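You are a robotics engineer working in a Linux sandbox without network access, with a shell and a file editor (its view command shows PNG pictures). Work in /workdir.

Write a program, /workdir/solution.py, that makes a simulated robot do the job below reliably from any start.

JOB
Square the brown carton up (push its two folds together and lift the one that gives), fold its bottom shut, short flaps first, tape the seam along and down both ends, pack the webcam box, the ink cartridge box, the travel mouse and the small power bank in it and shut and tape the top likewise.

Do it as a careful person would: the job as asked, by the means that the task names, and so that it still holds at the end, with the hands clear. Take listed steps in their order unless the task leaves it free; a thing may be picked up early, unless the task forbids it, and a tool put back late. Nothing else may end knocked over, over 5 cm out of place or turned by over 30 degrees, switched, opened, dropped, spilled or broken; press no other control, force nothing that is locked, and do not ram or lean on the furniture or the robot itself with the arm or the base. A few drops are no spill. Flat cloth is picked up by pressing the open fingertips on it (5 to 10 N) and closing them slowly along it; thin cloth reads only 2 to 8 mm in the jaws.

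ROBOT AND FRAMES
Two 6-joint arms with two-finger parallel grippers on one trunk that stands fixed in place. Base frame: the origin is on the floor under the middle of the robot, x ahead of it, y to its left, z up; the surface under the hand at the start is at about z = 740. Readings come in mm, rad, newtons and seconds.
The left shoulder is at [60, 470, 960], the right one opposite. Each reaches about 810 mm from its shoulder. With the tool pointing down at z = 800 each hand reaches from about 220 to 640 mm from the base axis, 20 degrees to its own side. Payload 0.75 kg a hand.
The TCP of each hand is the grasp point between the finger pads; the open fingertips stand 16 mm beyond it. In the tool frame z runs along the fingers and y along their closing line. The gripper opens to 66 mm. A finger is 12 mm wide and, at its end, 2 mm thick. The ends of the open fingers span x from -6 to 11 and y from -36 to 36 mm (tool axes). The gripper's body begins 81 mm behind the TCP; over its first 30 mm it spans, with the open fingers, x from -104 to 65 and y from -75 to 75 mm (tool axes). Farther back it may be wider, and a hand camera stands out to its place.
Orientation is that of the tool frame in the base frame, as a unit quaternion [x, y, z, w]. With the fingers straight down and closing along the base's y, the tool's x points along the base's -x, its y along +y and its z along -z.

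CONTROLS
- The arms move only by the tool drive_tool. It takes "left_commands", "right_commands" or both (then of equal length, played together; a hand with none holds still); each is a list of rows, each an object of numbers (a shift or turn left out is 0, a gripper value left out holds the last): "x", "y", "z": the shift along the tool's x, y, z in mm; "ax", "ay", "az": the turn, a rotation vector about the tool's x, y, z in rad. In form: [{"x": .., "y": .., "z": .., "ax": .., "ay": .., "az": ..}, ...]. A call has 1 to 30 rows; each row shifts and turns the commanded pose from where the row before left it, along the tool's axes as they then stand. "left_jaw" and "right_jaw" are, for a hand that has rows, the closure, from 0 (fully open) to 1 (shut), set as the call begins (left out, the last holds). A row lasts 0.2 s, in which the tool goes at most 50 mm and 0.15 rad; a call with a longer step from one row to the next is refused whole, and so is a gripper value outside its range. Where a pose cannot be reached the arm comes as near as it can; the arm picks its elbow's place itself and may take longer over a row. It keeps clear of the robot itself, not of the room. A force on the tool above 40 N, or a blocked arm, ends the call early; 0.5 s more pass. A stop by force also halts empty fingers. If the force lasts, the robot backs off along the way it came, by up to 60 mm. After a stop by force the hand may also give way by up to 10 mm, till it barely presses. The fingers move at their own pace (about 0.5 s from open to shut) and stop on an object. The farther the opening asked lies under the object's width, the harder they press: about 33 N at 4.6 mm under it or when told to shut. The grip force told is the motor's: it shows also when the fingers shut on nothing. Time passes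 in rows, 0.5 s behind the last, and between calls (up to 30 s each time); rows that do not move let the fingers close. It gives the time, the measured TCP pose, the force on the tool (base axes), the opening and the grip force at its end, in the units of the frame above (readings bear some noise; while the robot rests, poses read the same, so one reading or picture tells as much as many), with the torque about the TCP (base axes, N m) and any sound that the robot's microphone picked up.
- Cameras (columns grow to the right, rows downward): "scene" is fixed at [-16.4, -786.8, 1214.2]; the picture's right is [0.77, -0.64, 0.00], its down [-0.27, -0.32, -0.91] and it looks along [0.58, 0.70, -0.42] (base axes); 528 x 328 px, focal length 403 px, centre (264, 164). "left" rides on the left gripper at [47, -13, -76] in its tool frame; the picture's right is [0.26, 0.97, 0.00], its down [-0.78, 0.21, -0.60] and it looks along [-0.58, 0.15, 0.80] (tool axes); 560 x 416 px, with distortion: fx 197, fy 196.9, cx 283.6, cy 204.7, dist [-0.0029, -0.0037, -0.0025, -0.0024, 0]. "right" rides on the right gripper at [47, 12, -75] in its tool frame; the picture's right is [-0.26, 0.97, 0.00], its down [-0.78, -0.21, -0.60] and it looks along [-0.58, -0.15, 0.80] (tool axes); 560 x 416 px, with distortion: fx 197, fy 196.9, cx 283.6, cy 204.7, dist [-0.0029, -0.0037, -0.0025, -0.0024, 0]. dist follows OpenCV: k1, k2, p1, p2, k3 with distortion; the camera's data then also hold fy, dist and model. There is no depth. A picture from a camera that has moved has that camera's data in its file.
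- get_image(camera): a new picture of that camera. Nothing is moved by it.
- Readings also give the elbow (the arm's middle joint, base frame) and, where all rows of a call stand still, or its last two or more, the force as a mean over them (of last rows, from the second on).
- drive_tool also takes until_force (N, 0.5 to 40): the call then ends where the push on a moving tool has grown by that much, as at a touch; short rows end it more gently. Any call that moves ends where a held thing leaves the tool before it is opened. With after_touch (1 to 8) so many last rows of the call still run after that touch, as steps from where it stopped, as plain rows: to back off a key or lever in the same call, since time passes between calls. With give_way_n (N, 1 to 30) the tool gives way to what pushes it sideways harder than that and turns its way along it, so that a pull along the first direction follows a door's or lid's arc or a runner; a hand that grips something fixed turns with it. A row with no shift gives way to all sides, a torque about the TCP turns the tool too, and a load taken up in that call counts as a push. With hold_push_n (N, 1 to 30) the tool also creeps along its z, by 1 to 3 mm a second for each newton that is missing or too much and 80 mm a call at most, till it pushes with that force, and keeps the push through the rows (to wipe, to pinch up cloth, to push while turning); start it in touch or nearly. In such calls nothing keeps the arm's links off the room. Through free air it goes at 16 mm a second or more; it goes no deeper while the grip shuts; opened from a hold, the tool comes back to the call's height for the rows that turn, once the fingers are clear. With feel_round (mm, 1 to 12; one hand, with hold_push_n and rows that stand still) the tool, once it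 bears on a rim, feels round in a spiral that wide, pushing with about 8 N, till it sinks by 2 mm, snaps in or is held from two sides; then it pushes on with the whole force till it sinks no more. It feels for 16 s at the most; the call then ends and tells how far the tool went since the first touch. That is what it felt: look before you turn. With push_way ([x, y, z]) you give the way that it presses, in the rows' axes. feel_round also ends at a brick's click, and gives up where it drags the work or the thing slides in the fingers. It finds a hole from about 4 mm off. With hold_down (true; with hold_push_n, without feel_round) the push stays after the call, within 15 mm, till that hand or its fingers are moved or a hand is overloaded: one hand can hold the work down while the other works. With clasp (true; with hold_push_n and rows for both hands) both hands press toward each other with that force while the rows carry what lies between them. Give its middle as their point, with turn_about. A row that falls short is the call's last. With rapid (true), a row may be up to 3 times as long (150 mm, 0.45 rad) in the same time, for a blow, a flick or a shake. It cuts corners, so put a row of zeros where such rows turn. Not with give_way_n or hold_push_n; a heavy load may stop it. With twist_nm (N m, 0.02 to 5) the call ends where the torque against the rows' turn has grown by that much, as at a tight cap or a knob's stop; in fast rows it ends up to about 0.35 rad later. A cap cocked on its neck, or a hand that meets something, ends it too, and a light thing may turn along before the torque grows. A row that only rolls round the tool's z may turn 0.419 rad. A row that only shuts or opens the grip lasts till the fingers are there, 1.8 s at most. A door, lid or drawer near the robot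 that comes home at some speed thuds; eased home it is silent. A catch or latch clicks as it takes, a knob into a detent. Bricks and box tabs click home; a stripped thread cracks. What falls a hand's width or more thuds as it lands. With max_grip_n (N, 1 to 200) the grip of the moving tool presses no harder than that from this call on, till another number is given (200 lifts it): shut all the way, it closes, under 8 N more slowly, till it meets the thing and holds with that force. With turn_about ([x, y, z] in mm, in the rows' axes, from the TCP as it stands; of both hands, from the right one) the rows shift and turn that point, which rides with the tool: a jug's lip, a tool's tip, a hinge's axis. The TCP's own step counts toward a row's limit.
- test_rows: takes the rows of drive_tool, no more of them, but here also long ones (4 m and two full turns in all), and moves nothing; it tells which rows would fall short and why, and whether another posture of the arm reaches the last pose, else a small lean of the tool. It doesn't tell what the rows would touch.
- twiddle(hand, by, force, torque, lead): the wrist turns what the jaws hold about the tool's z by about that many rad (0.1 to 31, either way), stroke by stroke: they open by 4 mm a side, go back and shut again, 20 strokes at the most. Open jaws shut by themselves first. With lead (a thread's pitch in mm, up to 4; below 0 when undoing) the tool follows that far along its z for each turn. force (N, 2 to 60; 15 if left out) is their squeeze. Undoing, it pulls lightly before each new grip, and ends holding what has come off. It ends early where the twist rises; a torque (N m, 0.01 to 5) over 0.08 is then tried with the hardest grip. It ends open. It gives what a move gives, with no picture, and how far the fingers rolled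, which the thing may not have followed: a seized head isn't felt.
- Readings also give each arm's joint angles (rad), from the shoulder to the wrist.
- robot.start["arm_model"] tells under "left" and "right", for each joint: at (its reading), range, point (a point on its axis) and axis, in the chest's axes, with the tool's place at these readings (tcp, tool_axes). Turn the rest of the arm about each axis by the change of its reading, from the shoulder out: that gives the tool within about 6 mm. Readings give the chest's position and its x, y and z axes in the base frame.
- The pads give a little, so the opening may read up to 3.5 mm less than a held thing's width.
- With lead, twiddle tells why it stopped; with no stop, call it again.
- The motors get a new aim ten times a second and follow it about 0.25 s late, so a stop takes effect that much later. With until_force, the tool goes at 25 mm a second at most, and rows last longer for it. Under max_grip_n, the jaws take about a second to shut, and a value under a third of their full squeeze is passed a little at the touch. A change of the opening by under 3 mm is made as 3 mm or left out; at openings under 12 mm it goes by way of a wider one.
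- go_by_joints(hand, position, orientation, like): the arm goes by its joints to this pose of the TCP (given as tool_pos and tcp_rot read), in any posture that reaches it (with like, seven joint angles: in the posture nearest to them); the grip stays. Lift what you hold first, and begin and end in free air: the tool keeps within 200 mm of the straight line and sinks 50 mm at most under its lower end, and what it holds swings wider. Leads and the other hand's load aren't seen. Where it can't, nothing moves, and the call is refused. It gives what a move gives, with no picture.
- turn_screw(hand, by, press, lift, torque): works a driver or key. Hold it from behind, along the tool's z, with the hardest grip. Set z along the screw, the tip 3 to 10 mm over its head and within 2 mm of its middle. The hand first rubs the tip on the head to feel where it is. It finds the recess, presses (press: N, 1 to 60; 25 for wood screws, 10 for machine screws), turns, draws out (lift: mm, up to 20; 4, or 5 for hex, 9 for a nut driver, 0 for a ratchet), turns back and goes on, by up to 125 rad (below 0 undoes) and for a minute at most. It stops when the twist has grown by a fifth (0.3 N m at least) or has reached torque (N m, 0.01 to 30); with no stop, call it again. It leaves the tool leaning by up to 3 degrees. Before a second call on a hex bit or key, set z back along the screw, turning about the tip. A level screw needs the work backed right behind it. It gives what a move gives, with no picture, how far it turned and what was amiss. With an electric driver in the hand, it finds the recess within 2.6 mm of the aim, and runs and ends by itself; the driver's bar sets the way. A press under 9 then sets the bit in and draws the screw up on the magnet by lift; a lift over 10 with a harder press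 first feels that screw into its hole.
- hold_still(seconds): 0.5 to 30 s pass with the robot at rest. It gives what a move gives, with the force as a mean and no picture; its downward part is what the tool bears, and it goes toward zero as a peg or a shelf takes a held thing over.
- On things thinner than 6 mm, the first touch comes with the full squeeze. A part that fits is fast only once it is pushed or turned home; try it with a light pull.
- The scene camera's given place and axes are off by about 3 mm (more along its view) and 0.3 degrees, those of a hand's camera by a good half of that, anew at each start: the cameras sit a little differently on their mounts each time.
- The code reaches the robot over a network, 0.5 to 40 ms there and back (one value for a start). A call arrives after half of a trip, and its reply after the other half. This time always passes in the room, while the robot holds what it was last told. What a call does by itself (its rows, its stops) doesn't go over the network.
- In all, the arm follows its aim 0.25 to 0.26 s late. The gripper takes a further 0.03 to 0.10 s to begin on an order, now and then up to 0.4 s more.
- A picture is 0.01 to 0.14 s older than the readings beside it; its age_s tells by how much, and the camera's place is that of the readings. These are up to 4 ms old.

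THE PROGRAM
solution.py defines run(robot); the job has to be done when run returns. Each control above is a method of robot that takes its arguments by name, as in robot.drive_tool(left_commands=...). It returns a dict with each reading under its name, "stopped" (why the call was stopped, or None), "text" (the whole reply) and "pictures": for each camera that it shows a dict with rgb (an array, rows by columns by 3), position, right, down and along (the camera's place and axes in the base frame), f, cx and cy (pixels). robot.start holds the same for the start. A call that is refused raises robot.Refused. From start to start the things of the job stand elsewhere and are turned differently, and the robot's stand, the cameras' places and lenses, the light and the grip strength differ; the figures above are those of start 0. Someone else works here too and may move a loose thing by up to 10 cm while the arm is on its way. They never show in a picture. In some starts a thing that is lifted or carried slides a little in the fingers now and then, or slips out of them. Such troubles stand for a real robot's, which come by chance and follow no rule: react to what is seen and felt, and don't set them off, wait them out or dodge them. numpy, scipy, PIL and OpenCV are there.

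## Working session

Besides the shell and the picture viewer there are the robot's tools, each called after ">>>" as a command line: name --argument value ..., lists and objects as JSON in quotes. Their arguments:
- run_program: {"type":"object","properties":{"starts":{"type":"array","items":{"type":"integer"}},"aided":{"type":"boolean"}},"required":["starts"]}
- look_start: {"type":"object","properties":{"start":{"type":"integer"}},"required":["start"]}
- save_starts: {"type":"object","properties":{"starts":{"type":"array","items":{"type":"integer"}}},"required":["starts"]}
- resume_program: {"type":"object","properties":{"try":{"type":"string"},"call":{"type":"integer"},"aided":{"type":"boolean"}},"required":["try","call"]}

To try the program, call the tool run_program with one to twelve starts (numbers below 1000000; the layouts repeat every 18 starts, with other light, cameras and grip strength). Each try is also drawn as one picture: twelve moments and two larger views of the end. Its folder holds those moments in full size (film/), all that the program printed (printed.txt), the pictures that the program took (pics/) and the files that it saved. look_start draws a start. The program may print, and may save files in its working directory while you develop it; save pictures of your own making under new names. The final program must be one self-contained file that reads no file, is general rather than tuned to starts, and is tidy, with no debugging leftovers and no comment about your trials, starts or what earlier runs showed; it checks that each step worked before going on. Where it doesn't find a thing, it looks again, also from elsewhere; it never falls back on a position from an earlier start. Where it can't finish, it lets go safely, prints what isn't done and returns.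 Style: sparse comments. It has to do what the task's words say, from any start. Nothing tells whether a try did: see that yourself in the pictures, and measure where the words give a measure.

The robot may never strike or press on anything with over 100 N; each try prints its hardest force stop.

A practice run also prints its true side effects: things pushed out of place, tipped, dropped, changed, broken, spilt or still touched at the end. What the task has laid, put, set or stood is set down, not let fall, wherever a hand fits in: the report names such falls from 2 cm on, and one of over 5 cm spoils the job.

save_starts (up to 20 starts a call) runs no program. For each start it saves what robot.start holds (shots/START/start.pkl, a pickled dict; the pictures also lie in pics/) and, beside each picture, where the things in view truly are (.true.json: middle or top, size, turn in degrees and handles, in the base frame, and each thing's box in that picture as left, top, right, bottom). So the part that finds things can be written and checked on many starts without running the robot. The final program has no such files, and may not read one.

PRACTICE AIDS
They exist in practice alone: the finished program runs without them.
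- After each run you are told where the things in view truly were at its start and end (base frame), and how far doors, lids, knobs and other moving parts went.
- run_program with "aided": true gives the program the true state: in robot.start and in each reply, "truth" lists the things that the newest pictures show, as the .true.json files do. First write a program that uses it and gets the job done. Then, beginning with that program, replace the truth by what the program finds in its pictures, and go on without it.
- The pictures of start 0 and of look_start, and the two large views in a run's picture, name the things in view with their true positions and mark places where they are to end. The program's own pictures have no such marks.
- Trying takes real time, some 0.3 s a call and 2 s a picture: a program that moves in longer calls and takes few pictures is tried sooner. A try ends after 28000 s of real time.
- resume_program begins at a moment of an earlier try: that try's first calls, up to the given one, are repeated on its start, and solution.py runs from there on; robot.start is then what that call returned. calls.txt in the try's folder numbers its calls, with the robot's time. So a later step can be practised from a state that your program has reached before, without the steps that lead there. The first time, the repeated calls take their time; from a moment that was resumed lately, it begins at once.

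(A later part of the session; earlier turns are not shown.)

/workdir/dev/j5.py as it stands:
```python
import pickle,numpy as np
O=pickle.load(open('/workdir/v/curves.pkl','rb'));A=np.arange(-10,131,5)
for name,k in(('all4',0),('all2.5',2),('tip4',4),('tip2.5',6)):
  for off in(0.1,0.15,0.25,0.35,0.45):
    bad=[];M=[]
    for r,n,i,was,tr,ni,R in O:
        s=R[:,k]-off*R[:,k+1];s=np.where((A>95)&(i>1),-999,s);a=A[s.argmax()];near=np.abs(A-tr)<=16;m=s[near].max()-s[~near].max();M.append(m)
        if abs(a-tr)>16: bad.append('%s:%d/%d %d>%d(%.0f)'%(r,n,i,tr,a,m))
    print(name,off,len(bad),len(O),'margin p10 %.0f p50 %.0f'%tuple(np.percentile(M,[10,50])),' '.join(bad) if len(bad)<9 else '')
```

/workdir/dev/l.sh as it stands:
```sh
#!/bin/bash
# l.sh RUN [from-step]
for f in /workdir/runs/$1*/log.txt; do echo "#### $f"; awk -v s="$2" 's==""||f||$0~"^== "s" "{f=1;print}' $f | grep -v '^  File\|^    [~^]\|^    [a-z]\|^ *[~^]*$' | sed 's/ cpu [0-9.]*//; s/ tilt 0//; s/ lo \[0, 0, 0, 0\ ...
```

```bash
cd /workdir; dev/l.sh 078 | grep -v '^ b ' | cut -c1-170; cat v/j4.txt; python dev/j5.py
```

```text
#### /workdir/runs/078_start43/log.txt

== seal2 call 620 clock 828.0 real 0
 624 831s gun at [ 433.3 -403.3] -8 true [432.0,-404.0,769.0]
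 638 858s locate q 0.80 [384.2 -20.2 792.4] yaw -28.1 sh 90 up [90,90,90,88] lo [90,90,90,90]  err [2.2 3.8] 1.9
 640 858s gun q 0.68 seen [116. -40. 62.] was [118. -20. 56.] piv 40/34 lean 3 side -7  err true [114. -34. 64.] box [2. 4.] 1.9
 644 862s gun q 0.56 seen [141. -1. 11.] was [141. -1. 11.] piv 34/34 lean -31 side -0  err true [138. 8. 13.] box [2. 4.] 2.1
 !! 647 866.4 ['heard: rip,snap,rip']
 647 866s roll [124,-36,-30,[-4.0,0.0]] rip,snap,rip [118. -6. -47.] op 22.5  err true [125. 3. -55.] box [2. 4.] 2.1
 !! 649 867.9 ['heard: snap,rip']
 649 868s roll [124,-2,-30,[-8,0]] snap,rip [102. 0. -15.] op 24.6  err true [126. 4. -37.] box [2. 4.] 2.1
 656 874s gun q 0.61 seen [95. 7. 27.] was [95. -0. 31.] piv 34/36 lean -0 side 4  err true [94. 15. 30.] box [2. 4.] 2.2
 658 876s roll [86,12,0,[0,-15]] - [95. -2. 11.] op 21.8
 !! 659 878.3 ['heard: snap,rip']
 659 878s roll [25,12,0,[0,-15]] snap,rip [39. 2. 11.] op 21.6
 662 882s gun q 0.54 seen [42. -0. 13.] was [42. 2. 11.] piv 36/35 lean 3 side 2  err true [37. 5. 13.] box [-1. 6.] 1.6
 663 885s roll [-39,12,0,[0,-15]] rip [-24. 1. 13.] op 21.6
 665 885s gun q 0.57 seen [-24. -2. 10.] was [-24. 1. 13.] piv 35/35 lean 3 side -0  err true [-30. 4. 13.] box [-1. 7.] 1.8
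 666 887s roll [-101,12,0,[0,-15]] rip [-83. 0. 11.] op 21.6
 670 893s gun q 0.56 seen [-150. 3. 13.] was [-146. 1. 11.] piv 35/35 lean 65 side 3  err true [-150. 0. 14.] box [2. 5.] 1.9
 !! 677 902.1 ['heard: snap,rip,snap,rip']
 677 902s roll [-124,-27,64,[6.0,0.0]] snap,rip,snap,rip [-112. -3. -37.] op 23.1  err true [-123. -15. -53.] box [1. 4.] 2.0
 679 904s roll [-124,-52,64,[9,0]] - [-101. 2. -42.] op 24.8  err true [-126. -22. -74.] box [1. 4.] 2.4
 !! 681 907.6 ['heard: snap']
== close2 call 690 clock 928.2 real 182
 694 933s flaps q 0.44 [385.5 -25.6 792.4] yaw -30.0 sh 90 up [88,18,76,71] lo [90,90,90,90]
 BAD err [ 3.6 -2.8 0.1] -0.1 true [381.9 -22.8 792.3] yaw -29.9 sh 89 up [90,90,90,90] lo [90,90,90,90]
 704 952s locate q 0.46 [364.3 -60.6 792.4] yaw -29.0 sh 90 up [88,18,76,71] lo [90,90,90,90]  err [ 3.1 -1.9] -0.3
 715 965s flaps q 0.46 [360.7 -56.7 792.4] yaw -29.9 sh 90 up [88,18,70,71] lo [90,90,90,90]
 BAD err [-0.5 2. 0.1] -1.3 true [361.2 -58.7 792.3] yaw -28.7 sh 89 up [90,90,90,90] lo [90,90,90,90]
 727 977s flaps q 0.45 [366.1 -58.7 792.4] yaw -29.0 sh 90 up [88,18,93,56] lo [90,90,90,90]
 BAD err [4.8 0.1 0.1] -0.3 true [361.2 -58.7 792.3] yaw -28.7 sh 89 up [90,90,90,90] lo [90,90,90,90]
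 727 977s SETBACK the long flaps have not folded @ shut:1782 close:1495 close_packed:1479 straddle:1442
 736 988s flaps q 0.42 [363.5 -64.5 792.4] yaw -32.1 sh 90 up [91,25,18,71] lo [90,90,90,90]
 BAD err [ 3.3 -1. 0.1] -1.1 true [360.2 -63.5 792.3] yaw -31.0 sh 89 up [90,90,90,90] lo [90,90,90,90]
 755 1004s SETBACK a flap is caught @ shut:1782 close:1495 close_packed:1470 fold_short_flaps:1415 bend:1403
 764 1014s flaps q 0.44 [359.2 -59.1 792.4] yaw -32.3 sh 90 up [114,4,76,71] lo [90,90,90,90]
 BAD err [ 3.2 -2.1 0.1] -0.5 true [356. -57. 792.2] yaw -31.8 sh 89 up [90,90,90,90] lo [90,90,90,90]
 775 1028s flaps q 0.41 [356.3 -56.3 792.4] yaw -32.6 sh 90 up [114,4,68,71] lo [90,90,90,90]
 BAD err [0.3 0.7 0.1] -0.8 true [356. -57. 792.2] yaw -31.8 sh 89 up [90,90,90,90] lo [90,90,90,90]
 787 1040s flaps q 0.52 [346.9 -48.2 792.4] yaw -31.9 sh 90 up [114,4,65,54] lo [90,90,90,90]
 BAD err [-9.1 9.1 0.1] -0.3 true [356. -57.3 792.3] yaw -31.7 sh 89 up [90,90,90,90] lo [90,90,90,90]
 787 1040s SETBACK the long flaps have not folded @ shut:1782 close:1495 close_packed:1479 straddle:1442
 796 1052s flaps q 0.47 [357.8 -64.5 792.4] yaw -34.8 sh 90 up [109,23,120,69] lo [90,90,90,90]
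 BAD err [ 2.8 -2. 0.1] -0.8 true [355. -62.5 792.2] yaw -34.0 sh 89 up [90,90,90,90] lo [90,90,90,90]
 806 1071s locate q 0.47 [372.7 -59.8 792.4] yaw -29.5 sh 90 up [109,23,120,69] lo [90,90,90,90]  err [ 2.7 -1.8] -0.5
 !! 817 1084.7 stopped in row 8 (left hand): the force on the tool passed its limit at 40 N (the readings []
 817 1085s SETBACK stopped in row 8 (left hand): the force on the tool passed its limit at 40 N (th @ shut:1782 close:1495 close_packed:1473 fold_long_flaps:1422 bend:140
 826 1093s flaps q 0.47 [363.3 -56.3 792.4] yaw -27.6 sh 90 up [109,27,92,71] lo [90,90,90,90]
 BAD err [ 1.8 -1.8 0.1] -0.1 true [361.5 -54.5 792.2] yaw -27.5 sh 89 up [90,90,90,90] lo [90,90,90,90]
 837 1107s flaps q 0.38 [363.6 -51.1 792.4] yaw -27.9 sh 90 up [109,27,93,71] lo [90,90,90,90]  err [2.1 3.4] -0.4 sh 89 [90. 90. 90. 90.]
 849 1119s flaps q 0.46 [376. -59.9 792.4] yaw -28.5 sh 90 up [109,27,91,54] lo [90,90,90,90]
 BAD err [14.5 -5.1 0.1] -0.8 true [361.5 -54.8 792.3] yaw -27.7 sh 89 up [90,90,90,90] lo [90,90,90,90]
 849 1119s SETBACK the long flaps have not folded @ shut:1782 close:1495 close_packed:1479 straddle:1442
end call 852 clock 1119.0 real 459

all4 0.1 13 187 margin p10 6 p50 54 
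all4 0.15 11 187 margin p10 11 p50 55 
all4 0.25 7 187 margin p10 13 p50 53 36:349/3 90>70(-17) 36:635/2 90>55(-15) 38:584/2 90>50(-48) 39:254/0 96>5(-2) 41:208/1 98>-5(-2) 41:700/3 90>65(-22) 43:340/3 90>70(-24)
all4 0.35 5 187 margin p10 16 p50 52 36:349/3 90>70(-16) 36:635/2 90>55(-4) 38:584/2 90>50(-32) 41:700/3 90>65(-22) 43:340/3 90>70(-24)
all4 0.45 4 187 margin p10 15 p50 45 36:349/3 90>70(-16) 38:584/2 90>50(-15) 41:700/3 90>65(-21) 43:340/3 90>70(-24)
all2.5 0.1 10 187 margin p10 14 p50 50 
all2.5 0.15 9 187 margin p10 13 p50 49 
all2.5 0.25 8 187 margin p10 17 p50 47 36:349/3 90>70(-22) 36:635/2 90>55(-14) 38:584/2 90>50(-31) 41:343/3 90>65(-9) 41:700/3 90>65(-16) 43:257/2 52>90(-21) 43:340/3 90>70(-28) 45:367/3 90>70(-19)
all2.5 0.35 9 187 margin p10 12 p50 42 
all2.5 0.45 9 187 margin p10 9 p50 39 
tip4 0.1 25 187 margin p10 -9 p50 40 
tip4 0.15 23 187 margin p10 -9 p50 39 
tip4 0.25 21 187 margin p10 -10 p50 38 
tip4 0.35 20 187 margin p10 -5 p50 35 
tip4 0.45 21 187 margin p10 -4 p50 30 
tip2.5 0.1 23 187 margin p10 -9 p50 38 
tip2.5 0.15 22 187 margin p10 -9 p50 37 
tip2.5 0.25 24 187 margin p10 -4 p50 33 
tip2.5 0.35 21 187 margin p10 -4 p50 29 
tip2.5 0.45 21 187 margin p10 -2 p50 26 
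```

```bash
cd /workdir; ls; wc -l src/*.py
```

```text
dev
pics
runs
shots
solution.py
src
src_0200
start0
v
     4 src/build.py
   167 src/dev.py
     3 src/e.py
     8 src/mk.py
   216 src/p1_geometry.py
   147 src/p2_body.py
   151 src/p3_views.py
   356 src/p4_shapes.py
   888 src/p5_steps.py
    81 src/p6_job.py
    47 src/x1.py
    19 src/x2.py
  2087 total
```

```bash
cd /workdir; cat src/p5_steps.py | sed -n 1,460p
```

```text
# ---------------------------------------------------------------- the steps

SURVEY = ((300, 400, 1120, -45, 45, 0), (330, 470, 1100, 0, 14, 0), (300, 190, 1100, -5, 24, 0),
          (400, 260, 1100, -20, 8, 75), (420, 150, 1050, -40, 20, 0), (420, 200, 1070, -55, 22, -75),
          (480, 380, 1080, -90, 35, 0), (330, 300, 1100, -15, 8, 0), (400, 260, 1020, -35, 48, 0))
CAMERAS = HANDS + ('scene',)


class Workplace:
    """Knows where things are and looks for them."""

    def __init__(self, robot):
        self.body = Body(robot)
        self.left, self.right = self.body.arms.values()
        self.plan = Plan()
        self.carton = self.sighted = self.station = self.bare = self.wooden = self.backdrop = None
        self.gun = self.gun_home = self.held = self.carried = None
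        self.items, self.packed, self.doubts = {}, set(), []
        self.leans = cycle((33, 28, 38, 30, 36))

    def survey(self):
        views = self.body.look('scene')
        for x, y, z, azimuth, lean, roll in SURVEY:
            self.body.travel(left=(vec(x, y, z), tool(azimuth, lean, roll)), left_jaw=0, right_jaw=0,
                             right=(vec(x, -y - 50, z), tool(-azimuth, lean, -roll)))
            views += self.body.look(*HANDS)
        views += self.body.look('scene')
        points = calibrate(self.body, views)
        self.backdrop = points[(points[:, 0] > 540) & (points[:, 2] > TABLE + 60)]
        self.take_stock(views)
        return True

    def take_stock(self, views):
        balance(self.body, views)
        front, left, self.bare = map_table(views, self.plan)
        self.wooden = (self.plan.points[..., 0] > front) & (self.plan.points[..., 1] < left)
        self.station = vec(max(375, front + 100), -30, TABLE)
        self.items = {item.name: find_item(views, item, self.plan, self.wooden) for item in ITEMS}
        self.carton, self.gun = find_flat_carton(views), find_gun(views, self.plan)
        if any(thing is None for thing in [self.carton, self.gun, *self.items.values()]):
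            raise Setback('not all things are found')
        for item in self.items.values():
            self.bare |= self.wooden & (np.linalg.norm(self.plan.points - item.pose[0], axis=2) < 80)

    def travel(self, **ways):
        self.body.obstacles = [self.carton.block()]
        self.body.travel(**ways)

    def watch(self, *hands):
        """Takes hands back to where they see the carton, and gives all cameras' views."""
        self.travel(**{hand: self.body.arms[hand].gaze(self.carton.pose[0], 430, 35) for hand in hands},
                    **{hand + '_jaw': 0 for hand in hands})
        return self.body.look(*CAMERAS)

    def locate(self, views, *guesses, shift=35, turn=14):
        """Takes the guess at the carton's state that the views bear out best."""
        for widening in (1, 3):
            found = [guess.fitted(views, widening * shift, widening * turn) for guess in guesses or [self.carton]]
            carton, quality = max(found, key=lambda result: result[0].evidence(views))
            if quality > 0.27:
                self.carton = carton
                return carton
        raise Setback('the carton is not as expected')

    def see_shear(self, views, shears):
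        for _ in range(2):
            self.locate(views, max((self.carton.sheared(shear) for shear in shears), key=lambda guess: support(
                views, guess.shape(), guess.pose, np.outer(range(-30, 31, 6), np.r_[guess.pose[1][:, 0], 0, 0, 0]),
                5)[0].max()), shift=30, turn=8)
            shears = [shear for shear in self.carton.shear + np.arange(-9, 10, 3) if shear > 1]
        return self.carton.shear

    def see_flaps(self, views, indices, angles=range(-10, 131, 7)):
        self.locate(views)
        self.carton = self.carton.with_flaps_seen(views, indices, angles)
        self.locate(views, shift=6, turn=3)
        return min(self.carton.upper[index] for index in indices)

    def at_station(self, taped):
        """While it is being packed, the carton stands nearer to the left arm."""
        packing = taped and len(self.packed) < len(self.items)
        return Carton.standing(self.station + (10 if packing else -30) * EY, -28, taped)

    def clasp(self, spot, yaw, angle=0, gap=0, force=0, height=0, lift=0):
        """Fingertips on the long walls of the carton, which is tipped to the right by the angle."""
        away = toward(yaw - 90)
        normal, up = cos(angle) * away - sin(angle) * EZ, sin(angle) * away + cos(angle) * EZ
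        height = height or self.carton.pose[0][2] - TABLE + 24
        point = spot + (76.5 - 1.5 * min(angle, 60)) * away + height * up + lift * EZ
        left, right = point - (153 + gap) * normal - 8 * up, point + gap * normal
        lean = np.interp(angle, (0, 45, 68, 86), (55, 78, 78, 56))
        return {'left': self.left.bearing(on(left, tool(yaw - 90, 45)), force * normal, left),
                'right': self.right.bearing(on(right, tool(min(90, 120 + yaw), lean), FRONT_OF_TIP), -force * normal, right)}

    def through(self, *stages, **options):
        self.body.go(**{hand: [stage[hand] for stage in stages] for hand in HANDS}, **options)

    def slide(self, spot, yaw):
        """Clasps the standing carton and slides it to a place, where it stays clasped."""
        start = self.carton
        self.travel(**self.clasp(start.spot, start.yaw, gap=50, lift=80), left_jaw=0, right_jaw=1)
        self.through(self.clasp(start.spot, start.yaw, gap=14), rest=1)
        self.body.settle(*HANDS)
        self.through(self.clasp(start.spot, start.yaw, force=6), step=8, rest=1)
        self.through(*(self.clasp(start.spot + share * (spot - start.spot), start.yaw + share * (yaw - start.yaw), force=6)
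                       for share in (0.5, 1)), step=12, rest=1)

    def recentre(self, within=20):
        """Brings the standing carton back to where both arms reach it well."""
        goal = self.at_station(bool(self.carton.lower[0]))
        for _ in range(2):
            start = self.carton
            shift, turn = goal.spot - start.spot, goal.yaw - start.yaw
            if norm(shift) < within and abs(turn) < within / 3.5:
                break
            self.slide(goal.spot + 5 * unit(shift), goal.yaw)
            self.through(self.clasp(goal.spot, goal.yaw, gap=14), self.clasp(goal.spot, goal.yaw, gap=50, lift=80), step=15)
            self.carton = replace(start, pose=goal.pose)
            self.locate(self.watch(*HANDS))
            within *= 1.4

    def see_item(self, name, views, reach):
        item = self.items[name]
        pose, quality = fit(views, item.shape(), item.pose, sliding(20, 15))
        near = (np.linalg.norm(self.plan.points - item.pose[0], axis=2) < reach) & (self.bare | self.wooden)
        seen = replace(item, pose=pose) if quality > 0.5 else find_item(views, item, self.plan, near, 0.42)
        if seen is None and item.colour == 'white':
            seen = find_outline(views, item, self.plan, near)
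        self.items[name] = seen or item
        return seen

    def search_item(self, name):
        """Looks for an item from above, then from other sides and farther afield."""
        spot, views = self.items[name].pose[0], []
        for distance, lean, swing, reach in ((280, 12, 0, 140), (330, 15, -45, 180), (420, 25, 0, 450)):
            self.travel(left=self.left.gaze(spot, distance, lean, self.left.radial(spot) + swing), left_jaw=0)
            views += self.body.look('left')
            if self.see_item(name, views, reach):
                return self.items[name]
        raise Setback(f'the {name} is not found')


class Handling(Workplace):
    """Moves the things that are to be packed."""

    PACKING_PITCH = 25

    def blocks_but(self, name):
        return [item.block() for item in self.items.values() if item.name != name]

    def raised(self, pose):
        return moved(pose, 115 * EZ - 25 * toward(self.left.radial(pose[0])))

    def grip_merit(self, item, pose, carton=None):
        points = placed(HAND_POINTS, pose)
        return min(self.left.ease(pose), self.left.ease(self.raised(pose)), 4 * room(points, self.blocks_but(item.name)),
                   2 * (room(points, [(carton or self.carton).block()]) - 5), 40)

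    def best_grip(self, item, pitches=(10, 0, 25, 38), carton=None):
        grips = [item.grip(pitch, turn) for pitch in pitches for turn in (0, 180)]
        return max(((self.grip_merit(item, grip, carton), grip) for grip in grips), key=lambda option: option[0])

    def is_parked(self, item, margin=0):
        """Out of the way of the work on the carton, and where it can be taken for packing."""
        outline = placed(corners(*((-size / 2, size / 2) for size in item.size)), item.pose)
        limit = np.interp(np.abs(outline[:, 0] - self.station[0]), (100, 150, 190), (235, 170, 90))
        standing = self.at_station(True)
        standing = replace(standing, pose=moved(standing.pose, 20 * EY))
        return ((outline[:, 1] > limit + margin).all()
                and self.best_grip(item, [self.PACKING_PITCH], standing)[0] > 3 + margin)

    def parking_for(self, item):
        """Free places for the item, the handiest first."""
        bare = cv2.distanceTransform(self.bare.astype(np.uint8), cv2.DIST_L2, 5) * self.plan.CELL
        spots = self.plan.points[::4, ::4][bare[::4, ::4] > item.size[1] / 2 + 4]
        spots = spots[(spots[:, 1] > 120) & (np.linalg.norm(spots - self.left.shoulder, axis=1) < 700)]
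        on_white = spots[:, 1] > self.plan.y[self.wooden.any(axis=0)][-1]
        costs = np.linalg.norm(spots - vec(430, 270, TABLE), axis=1) + 250 * on_white * (item.colour == 'white')
        for spot in spots[np.argsort(costs)]:
            for yaw in (-90, -65, -40, -115, 0):
                parked = replace(item, pose=(spot, rot(EZ, yaw)))
                ends = placed(corners((-1, -0.5, 0, 0.5, 1), (-1, 0, 1), (0,)) * item.size / 2, parked.pose)
                cells = np.round((ends[:, :2] - (self.plan.x[0], self.plan.y[0])) / self.plan.CELL).astype(int)
                if ((cells < bare.shape).all() and bare[cells[:, 0], cells[:, 1]].min() > 6
                        and room(ends + 10 * EZ, self.blocks_but(item.name)) > 42 and self.is_parked(parked, 13)):
                    yield parked

    def draw_nearer(self, item):
        """Slides an item toward the left arm under a fingertip."""
        way = toward(self.left.radial(item.pose[0]) + 180)
        top = item.pose[0] + item.size[2] * EZ - 0.25 * item.size[1] * way * (not item.rounded)
        hand = 'left' if self.left.ease(self.left.touching(top)) > -12 else 'right'
        arm, length = self.body.arms[hand], np.clip(norm((top - self.left.shoulder)[:2]) - 560, 40, 110)
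        if hand == 'right':
            self.travel(left=(vec(330, 400, 1050), tool(-15, 10)))
        self.travel(**{hand: arm.touching(top + 50 * EZ), hand + '_jaw': 1})
        self.body.go(rest=1, **{hand: arm.touching(top + 15 * EZ)})
        self.body.settle(hand)
        self.body.go(step=10, rest=1, **{hand: [arm.touching(top - 11 * EZ + share * length * way) for share in (0, 0.5, 1)]})
        self.body.lift(70, hand)
        self.items[item.name] = replace(item, pose=moved(item.pose, 0.8 * length * way))
        if hand == 'right':
            self.watch('right')

    def pick(self, name, pitches=(10, 0, 25, 38)):
        """Takes an item up. While it is carried, its name and its pose in the hand are known."""
        body = self.body
        for _ in range(7):
            item = self.search_item(name)
            merit, grip = self.best_grip(item, pitches)
            if self.left.ease(grip) < 0:
                self.draw_nearer(item)
                continue
            self.travel(left=self.raised(grip))
            above = moved(grip, (item.bite + 24) * EZ)
            body.go(left=above, step=20, rest=1)
            body.settle('left', within=1.5)
            if self.still_there(item, body.look('left')):
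                body.go(left=grip, step=14, rest=1)
                body.grip('left', 0, 20)
                if abs(body.opening('left') - item.size[1]) < 7:
                    position, rotation = joined(inverse(body.pose('left')), item.pose)
                    self.carried = name, (position * (1, 0, 1), rotation)
                    body.load['left'] = placed(item.shape()[0].points, self.carried[1])
                    body.go(left=[above, self.raised(grip)], step=22)
                    return
                body.grip('left', 66)
            body.go(left=[above, self.raised(grip)], step=22)
        raise Setback(f'the {name} could not be gripped')

    def still_there(self, item, views):
        pose, quality = fit(views, item.shape(), item.pose, sliding(12, 8))
        return quality > 0.58 and abs((pose[0] - item.pose[0]) @ item.pose[1][:, 1]) < 7

    def check_held(self):
        name, held = self.carried
        if self.body.opening('left') < self.items[name].size[1] - 12:
            self.release(66)
            raise Setback(f'the {name} has slipped out')

    def release(self, width):
        self.body.grip('left', width, 20)
        self.body.load['left'], self.carried = np.zeros((0, 3)), None

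    def put_down(self):
        body, (name, held) = self.body, self.carried
        for parked in self.parking_for(self.items[name]):
            poses = [joined((parked.pose[0], parked.pose[1] @ rot(EZ, turn)), inverse(held)) for turn in (0, 180)]
            pose = max(poses, key=lambda pose: self.grip_merit(parked, pose))
            if self.grip_merit(parked, pose) > 0:
                break
        else:
            parked, pose = self.items[name], joined(self.items[name].pose, inverse(held))
        self.check_held()
        self.travel(left=self.raised(pose))
        self.items[name] = parked
        self.check_held()
        body.go(left=[moved(pose, 60 * EZ), moved(pose, 25 * EZ)], step=20, rest=1)
        body.settle('left')
        body.go(left=moved(pose, -4 * EZ), step=10, rest=1)
        self.release(66)
        body.go(left=[moved(pose, 55 * EZ), self.raised(pose)], step=22)

    def park(self, name):
        self.pick(name)
        self.put_down()

    def clear_table(self):
        self.watch('right')
        for _ in range(2 * len(self.items)):
            astray = [item for item in self.items.values() if not self.is_parked(item)]
            if not astray:
                return True
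            item = max(astray, key=lambda item: self.best_grip(item)[0] + item.pose[0][1] / 50)
            self.park(item.name)
            self.search_item(item.name)
        raise Setback('the things are still in the way')

    def stow(self, name, x, tilt, floor):
        """Sets an item down in the carton, across it, with the hand tilted away from the nearer end."""
        body = self.body
        self.locate(self.watch('left'))
        self.recentre(28)
        carton = self.carton
        if self.best_grip(self.search_item(name), [self.PACKING_PITCH])[0] < 0:
            self.park(name)
        self.pick(name, [self.PACKING_PITCH])
        held, (along, across, _) = self.carried[1], carton.pose[1].T

        def pose(x, y, z, tilt):
            return carton.rim(x, y, z), rot(across, -tilt) @ tool(carton.yaw - 90, self.PACKING_PITCH)

        self.travel(left=pose(0, 150, 190, 10))
        body.go(left=[pose(0, -10, 175, 10), pose(0, -15, 135, 10)], step=25, rest=1)
        self.check_held()
        down = pose(x, -30, floor - 98 - (tool(0, self.PACKING_PITCH) @ held[0])[2] + 20 * sin(tilt), tilt)
        above = moved(down, (carton.rim(0, 0, 40)[2] - down[0][2]) * (EZ - 0.5 * sin(tilt) * along))
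        body.go(left=above, step=15, rest=1)
        body.settle('left')
        body.go(left=down, step=10, rest=1)
        self.check_held()
        self.release(min(66, self.items[name].size[1] + 8))
        body.go(left=[above, pose(0, -15, 150, 10)], step=20)

    def is_packed(self, name):
        """Looks into the carton for the item's colour."""
        self.travel(left=self.left.gaze(self.carton.rim(0, 0, -10), 330, 14), left_jaw=0)
        view, = self.body.look('left')
        inside = self.carton.rim(0, 0, -45) + corners(range(-100, 101, 4), range(-68, 69, 4), (0,)) @ self.carton.pose[1].T
        return 16 * view.read(coloured(view.shades(), self.items[name].colour), inside[None]).sum() > 250

    def pack(self):
        ink, webcam, mouse, bank = self.items
        for name, x, tilt, base in ((ink, -16, 0, None), (webcam, 48, 14, None), (mouse, 48, 14, webcam),
                                    (bank, -12, 0, ink)):
            if name not in self.packed:
                self.stow(name, x, tilt, self.items[base].size[2] if base else 0)
                if not self.is_packed(name):
                    raise Setback(f'the {name} is not seen in the carton')
                self.packed.add(name)
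        return True


class Shaping(Workplace):
    """Opens the carton up and turns it about."""

    OVERBEND = 128

    def drag(self, goal):
        """Slides the flat carton along under the fingertips."""
        for attempt in range(6):
            start, turn = self.carton.spot, wrap(-90 - self.carton.yaw)
            if norm(goal - start) < 20 + 4 * attempt and abs(turn) < 4 + 1.5 * attempt:
                return
            turn += np.clip(turn, -4, 4)
            spots, shift = {'left': -85, 'right': 95}, goal - start
            if self.left.ease(self.left.touching(start - 85 * toward(self.carton.yaw))) < 0:
                spots, shift, turn = {'right': 0}, shift * max(0.4, 1 - 60 / norm(shift)), 0

            def poses(share, height):
                along = toward(self.carton.yaw + share ** 2 * turn)
                return {hand: self.body.arms[hand].touching(start + share * shift + x * along + height * EZ)
                        for hand, x in spots.items()}

            self.travel(**poses(0, 70), **{hand + '_jaw': 1 for hand in spots})
            self.body.go(step=15, rest=1, **poses(0, -4))
            self.body.go(step=15, rest=1, **{hand: [poses(share, -4)[hand] for share in (0.3, 0.55, 0.8, 1)]
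                                             for hand in spots})
            self.body.go(**poses(1, 70))
            self.carton = Carton.lying(start + shift, self.carton.yaw + turn, 2)
            self.locate(self.watch(*HANDS), shift=45, turn=16)
        raise Setback('the flat carton does not slide to its place')

    def stop_finger(self, lean, depth=8):
        along = toward(self.carton.yaw)
        return on(self.carton.spot - 122 * along - depth * EZ, tool(self.carton.yaw, lean, -90))

    def pop(self, lean):
        """Pushes the folds together, harder each time, and lifts the right one till it gives."""
        body, flat = self.body, self.carton

        def finger(overlap, height):
            return on(flat.spot + (268 - overlap) * toward(flat.yaw) + height * EZ, tool(flat.yaw + 190, lean),
                      BACK_OF_TIP)

        self.travel(left=moved(self.stop_finger(30), 75 * EZ), right=finger(-12, 65), left_jaw=1, right_jaw=1)
        body.settle(*HANDS)
        body.go(left=self.stop_finger(30), right=finger(-12, -4), step=15, rest=1)
        for overlap in (26, 34, 42, 52):
            body.go(right=[finger(overlap - 8, 0), finger(overlap - 3, 18), finger(overlap, 33)], step=8, rest=3)
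            views = body.look(*CAMERAS)
            self.carton = max((flat.sheared(shear) for shear in range(2, 40, 3)), key=lambda c: c.evidence(views, 3))
            if self.carton.shear > 7:
                return True
            body.go(right=[finger(-5, 30), finger(-10, -4)], step=15)
        body.lift(70, *HANDS)
        self.carton = flat
        return False

    def raise_walls(self):
        """Leads the fold up its arc, then bends the walls past square so that they spring back to it."""
        body, yaw = self.body, self.carton.yaw
        along = toward(yaw)

        def finger(angle, push, down=0):
            wall = cos(angle) * along + sin(angle) * EZ
            point = self.carton.spot + 110 * along + 3 * EZ + (150 - down) * wall
            return on(point - push * unit(220 * along + 150 * wall), tool(yaw + 190, 33), FRONT_OF_TIP)

        def presser(angle, height):
            point = self.carton.spot + (30 + 150 * cos(angle)) * along + (6 + 150 * sin(angle) + height) * EZ
            return on(point, tool(yaw, 25, -90))

        for angle, push, lean in ((20, 28, 30), (35, 26, 33), (50, 24, 38), (65, 22, 44), (78, 20, 48), (90, 18, 50)):
            if angle > self.carton.shear:
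                body.go(left=self.stop_finger(lean, 6), right=finger(angle, push), step=8, rest=1)
        body.go(right=finger(92, 12, 10), step=8, rest=1)
        aside = self.carton.spot - 180 * along
        body.go(left=[on(aside + 40 * EZ, tool(yaw, 45, -90)), on(aside - 20 * along + 200 * EZ, tool(yaw, 30, -90))])
        if self.see_shear(body.look(*CAMERAS), range(2, 100, 7)) < 60:
            raise Setback('the walls have not risen')
        body.go(left=[presser(92, 30), presser(94, -26)], step=14, rest=1)
        body.go(right=finger(87, -60, -40), step=15)
        top, angle, short = body.pose('left')[0][2], 94, 20
        while short > 2 and angle < 140:
            angle += min(12, 0.7 * short + 1)
            body.go(left=presser(angle, -24 + 0.35 * (angle - 105)), step=10, rest=2)
            short = self.OVERBEND - 90 - np.degrees(np.arccos(min(1, 1 - (top - body.pose('left')[0][2]) / 150)))
        body.wait(1.5)
        body.go(left=[presser(angle, -14) for angle in (120, 105, 90)], step=7, rest=1)
        body.go(left=presser(90, 70))

    def square_up(self):
        if self.see_shear(self.watch(*HANDS), range(2, 115, 7)) > 70:
            return True
        if self.carton.shear < 12:
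            self.carton = self.carton.sheared(2)
            self.drag(vec(max(380, self.station[0] - 10), -20, TABLE))
        if self.carton.shear >= 12 or self.pop(next(self.leans)):
            self.raise_walls()

    def reorient(self, move, goal):
        """Makes the move unless the carton is seen upright or lying as the goal is."""
        self.locate(self.watch(*HANDS), self.carton, *self.doubts, shift=45, turn=16)
        self.doubts = []
        if self.carton.upright == goal.upright:
            return True
        self.doubts = [goal]
        move(goal)
        self.carton, self.doubts = goal, [self.carton]

    def stand_up(self, taped):
        return self.reorient(self.lift_by_flap, self.at_station(taped))

    def lay_down(self):
        return self.reorient(self.tip_over, Carton.lying(self.station + vec(15, -113, 0), 0, lower=(90,) * 4))

    def lift_by_flap(self, standing):
        """Pinches the topmost flap at one end of the lying carton and sets the carton on its other end."""
        body, lying = self.body, self.carton
        along, outward = lying.pose[1][:, 0], (1 if standing.lower[0] else -1) * lying.pose[1][:, 2]
        hinge = lying.pose[0] + 77 * sin(lying.shear) * EZ + 75 * cos(lying.shear) * along + 50.5 * outward
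        foot = standing.pose[0][2] - TABLE

        def pinch(bend, lean, back=0):
            flap = cos(bend) * outward + sin(bend) * EZ
            fingers = sin(lean) * along - cos(lean) * flap
            return hinge + 50 * flap - back * fingers, frame(fingers, np.cross(along, fingers))

        def carried(share, lift=25, back=0):
            turn = rot(EZ, share ** 1.3 * wrap(standing.yaw - 4 - lying.yaw)) @ rot(np.cross(outward, EZ), 90 * share)
            centre = lying.pose[0] + share * (standing.pose[0] - 10 * EX - lying.pose[0]) - 30 * sin(180 * share) * EX
            centre[2] = TABLE + 77 * cos(90 * share) + foot * sin(90 * share) + lift
            position, rotation = pinch(20 - 18 * share, 22 + 10 * share, back)
            return centre + turn @ (position - lying.pose[0]), turn @ rotation

        self.travel(left=pinch(20, 22, 70), left_jaw=0)
        body.settle('left')
```

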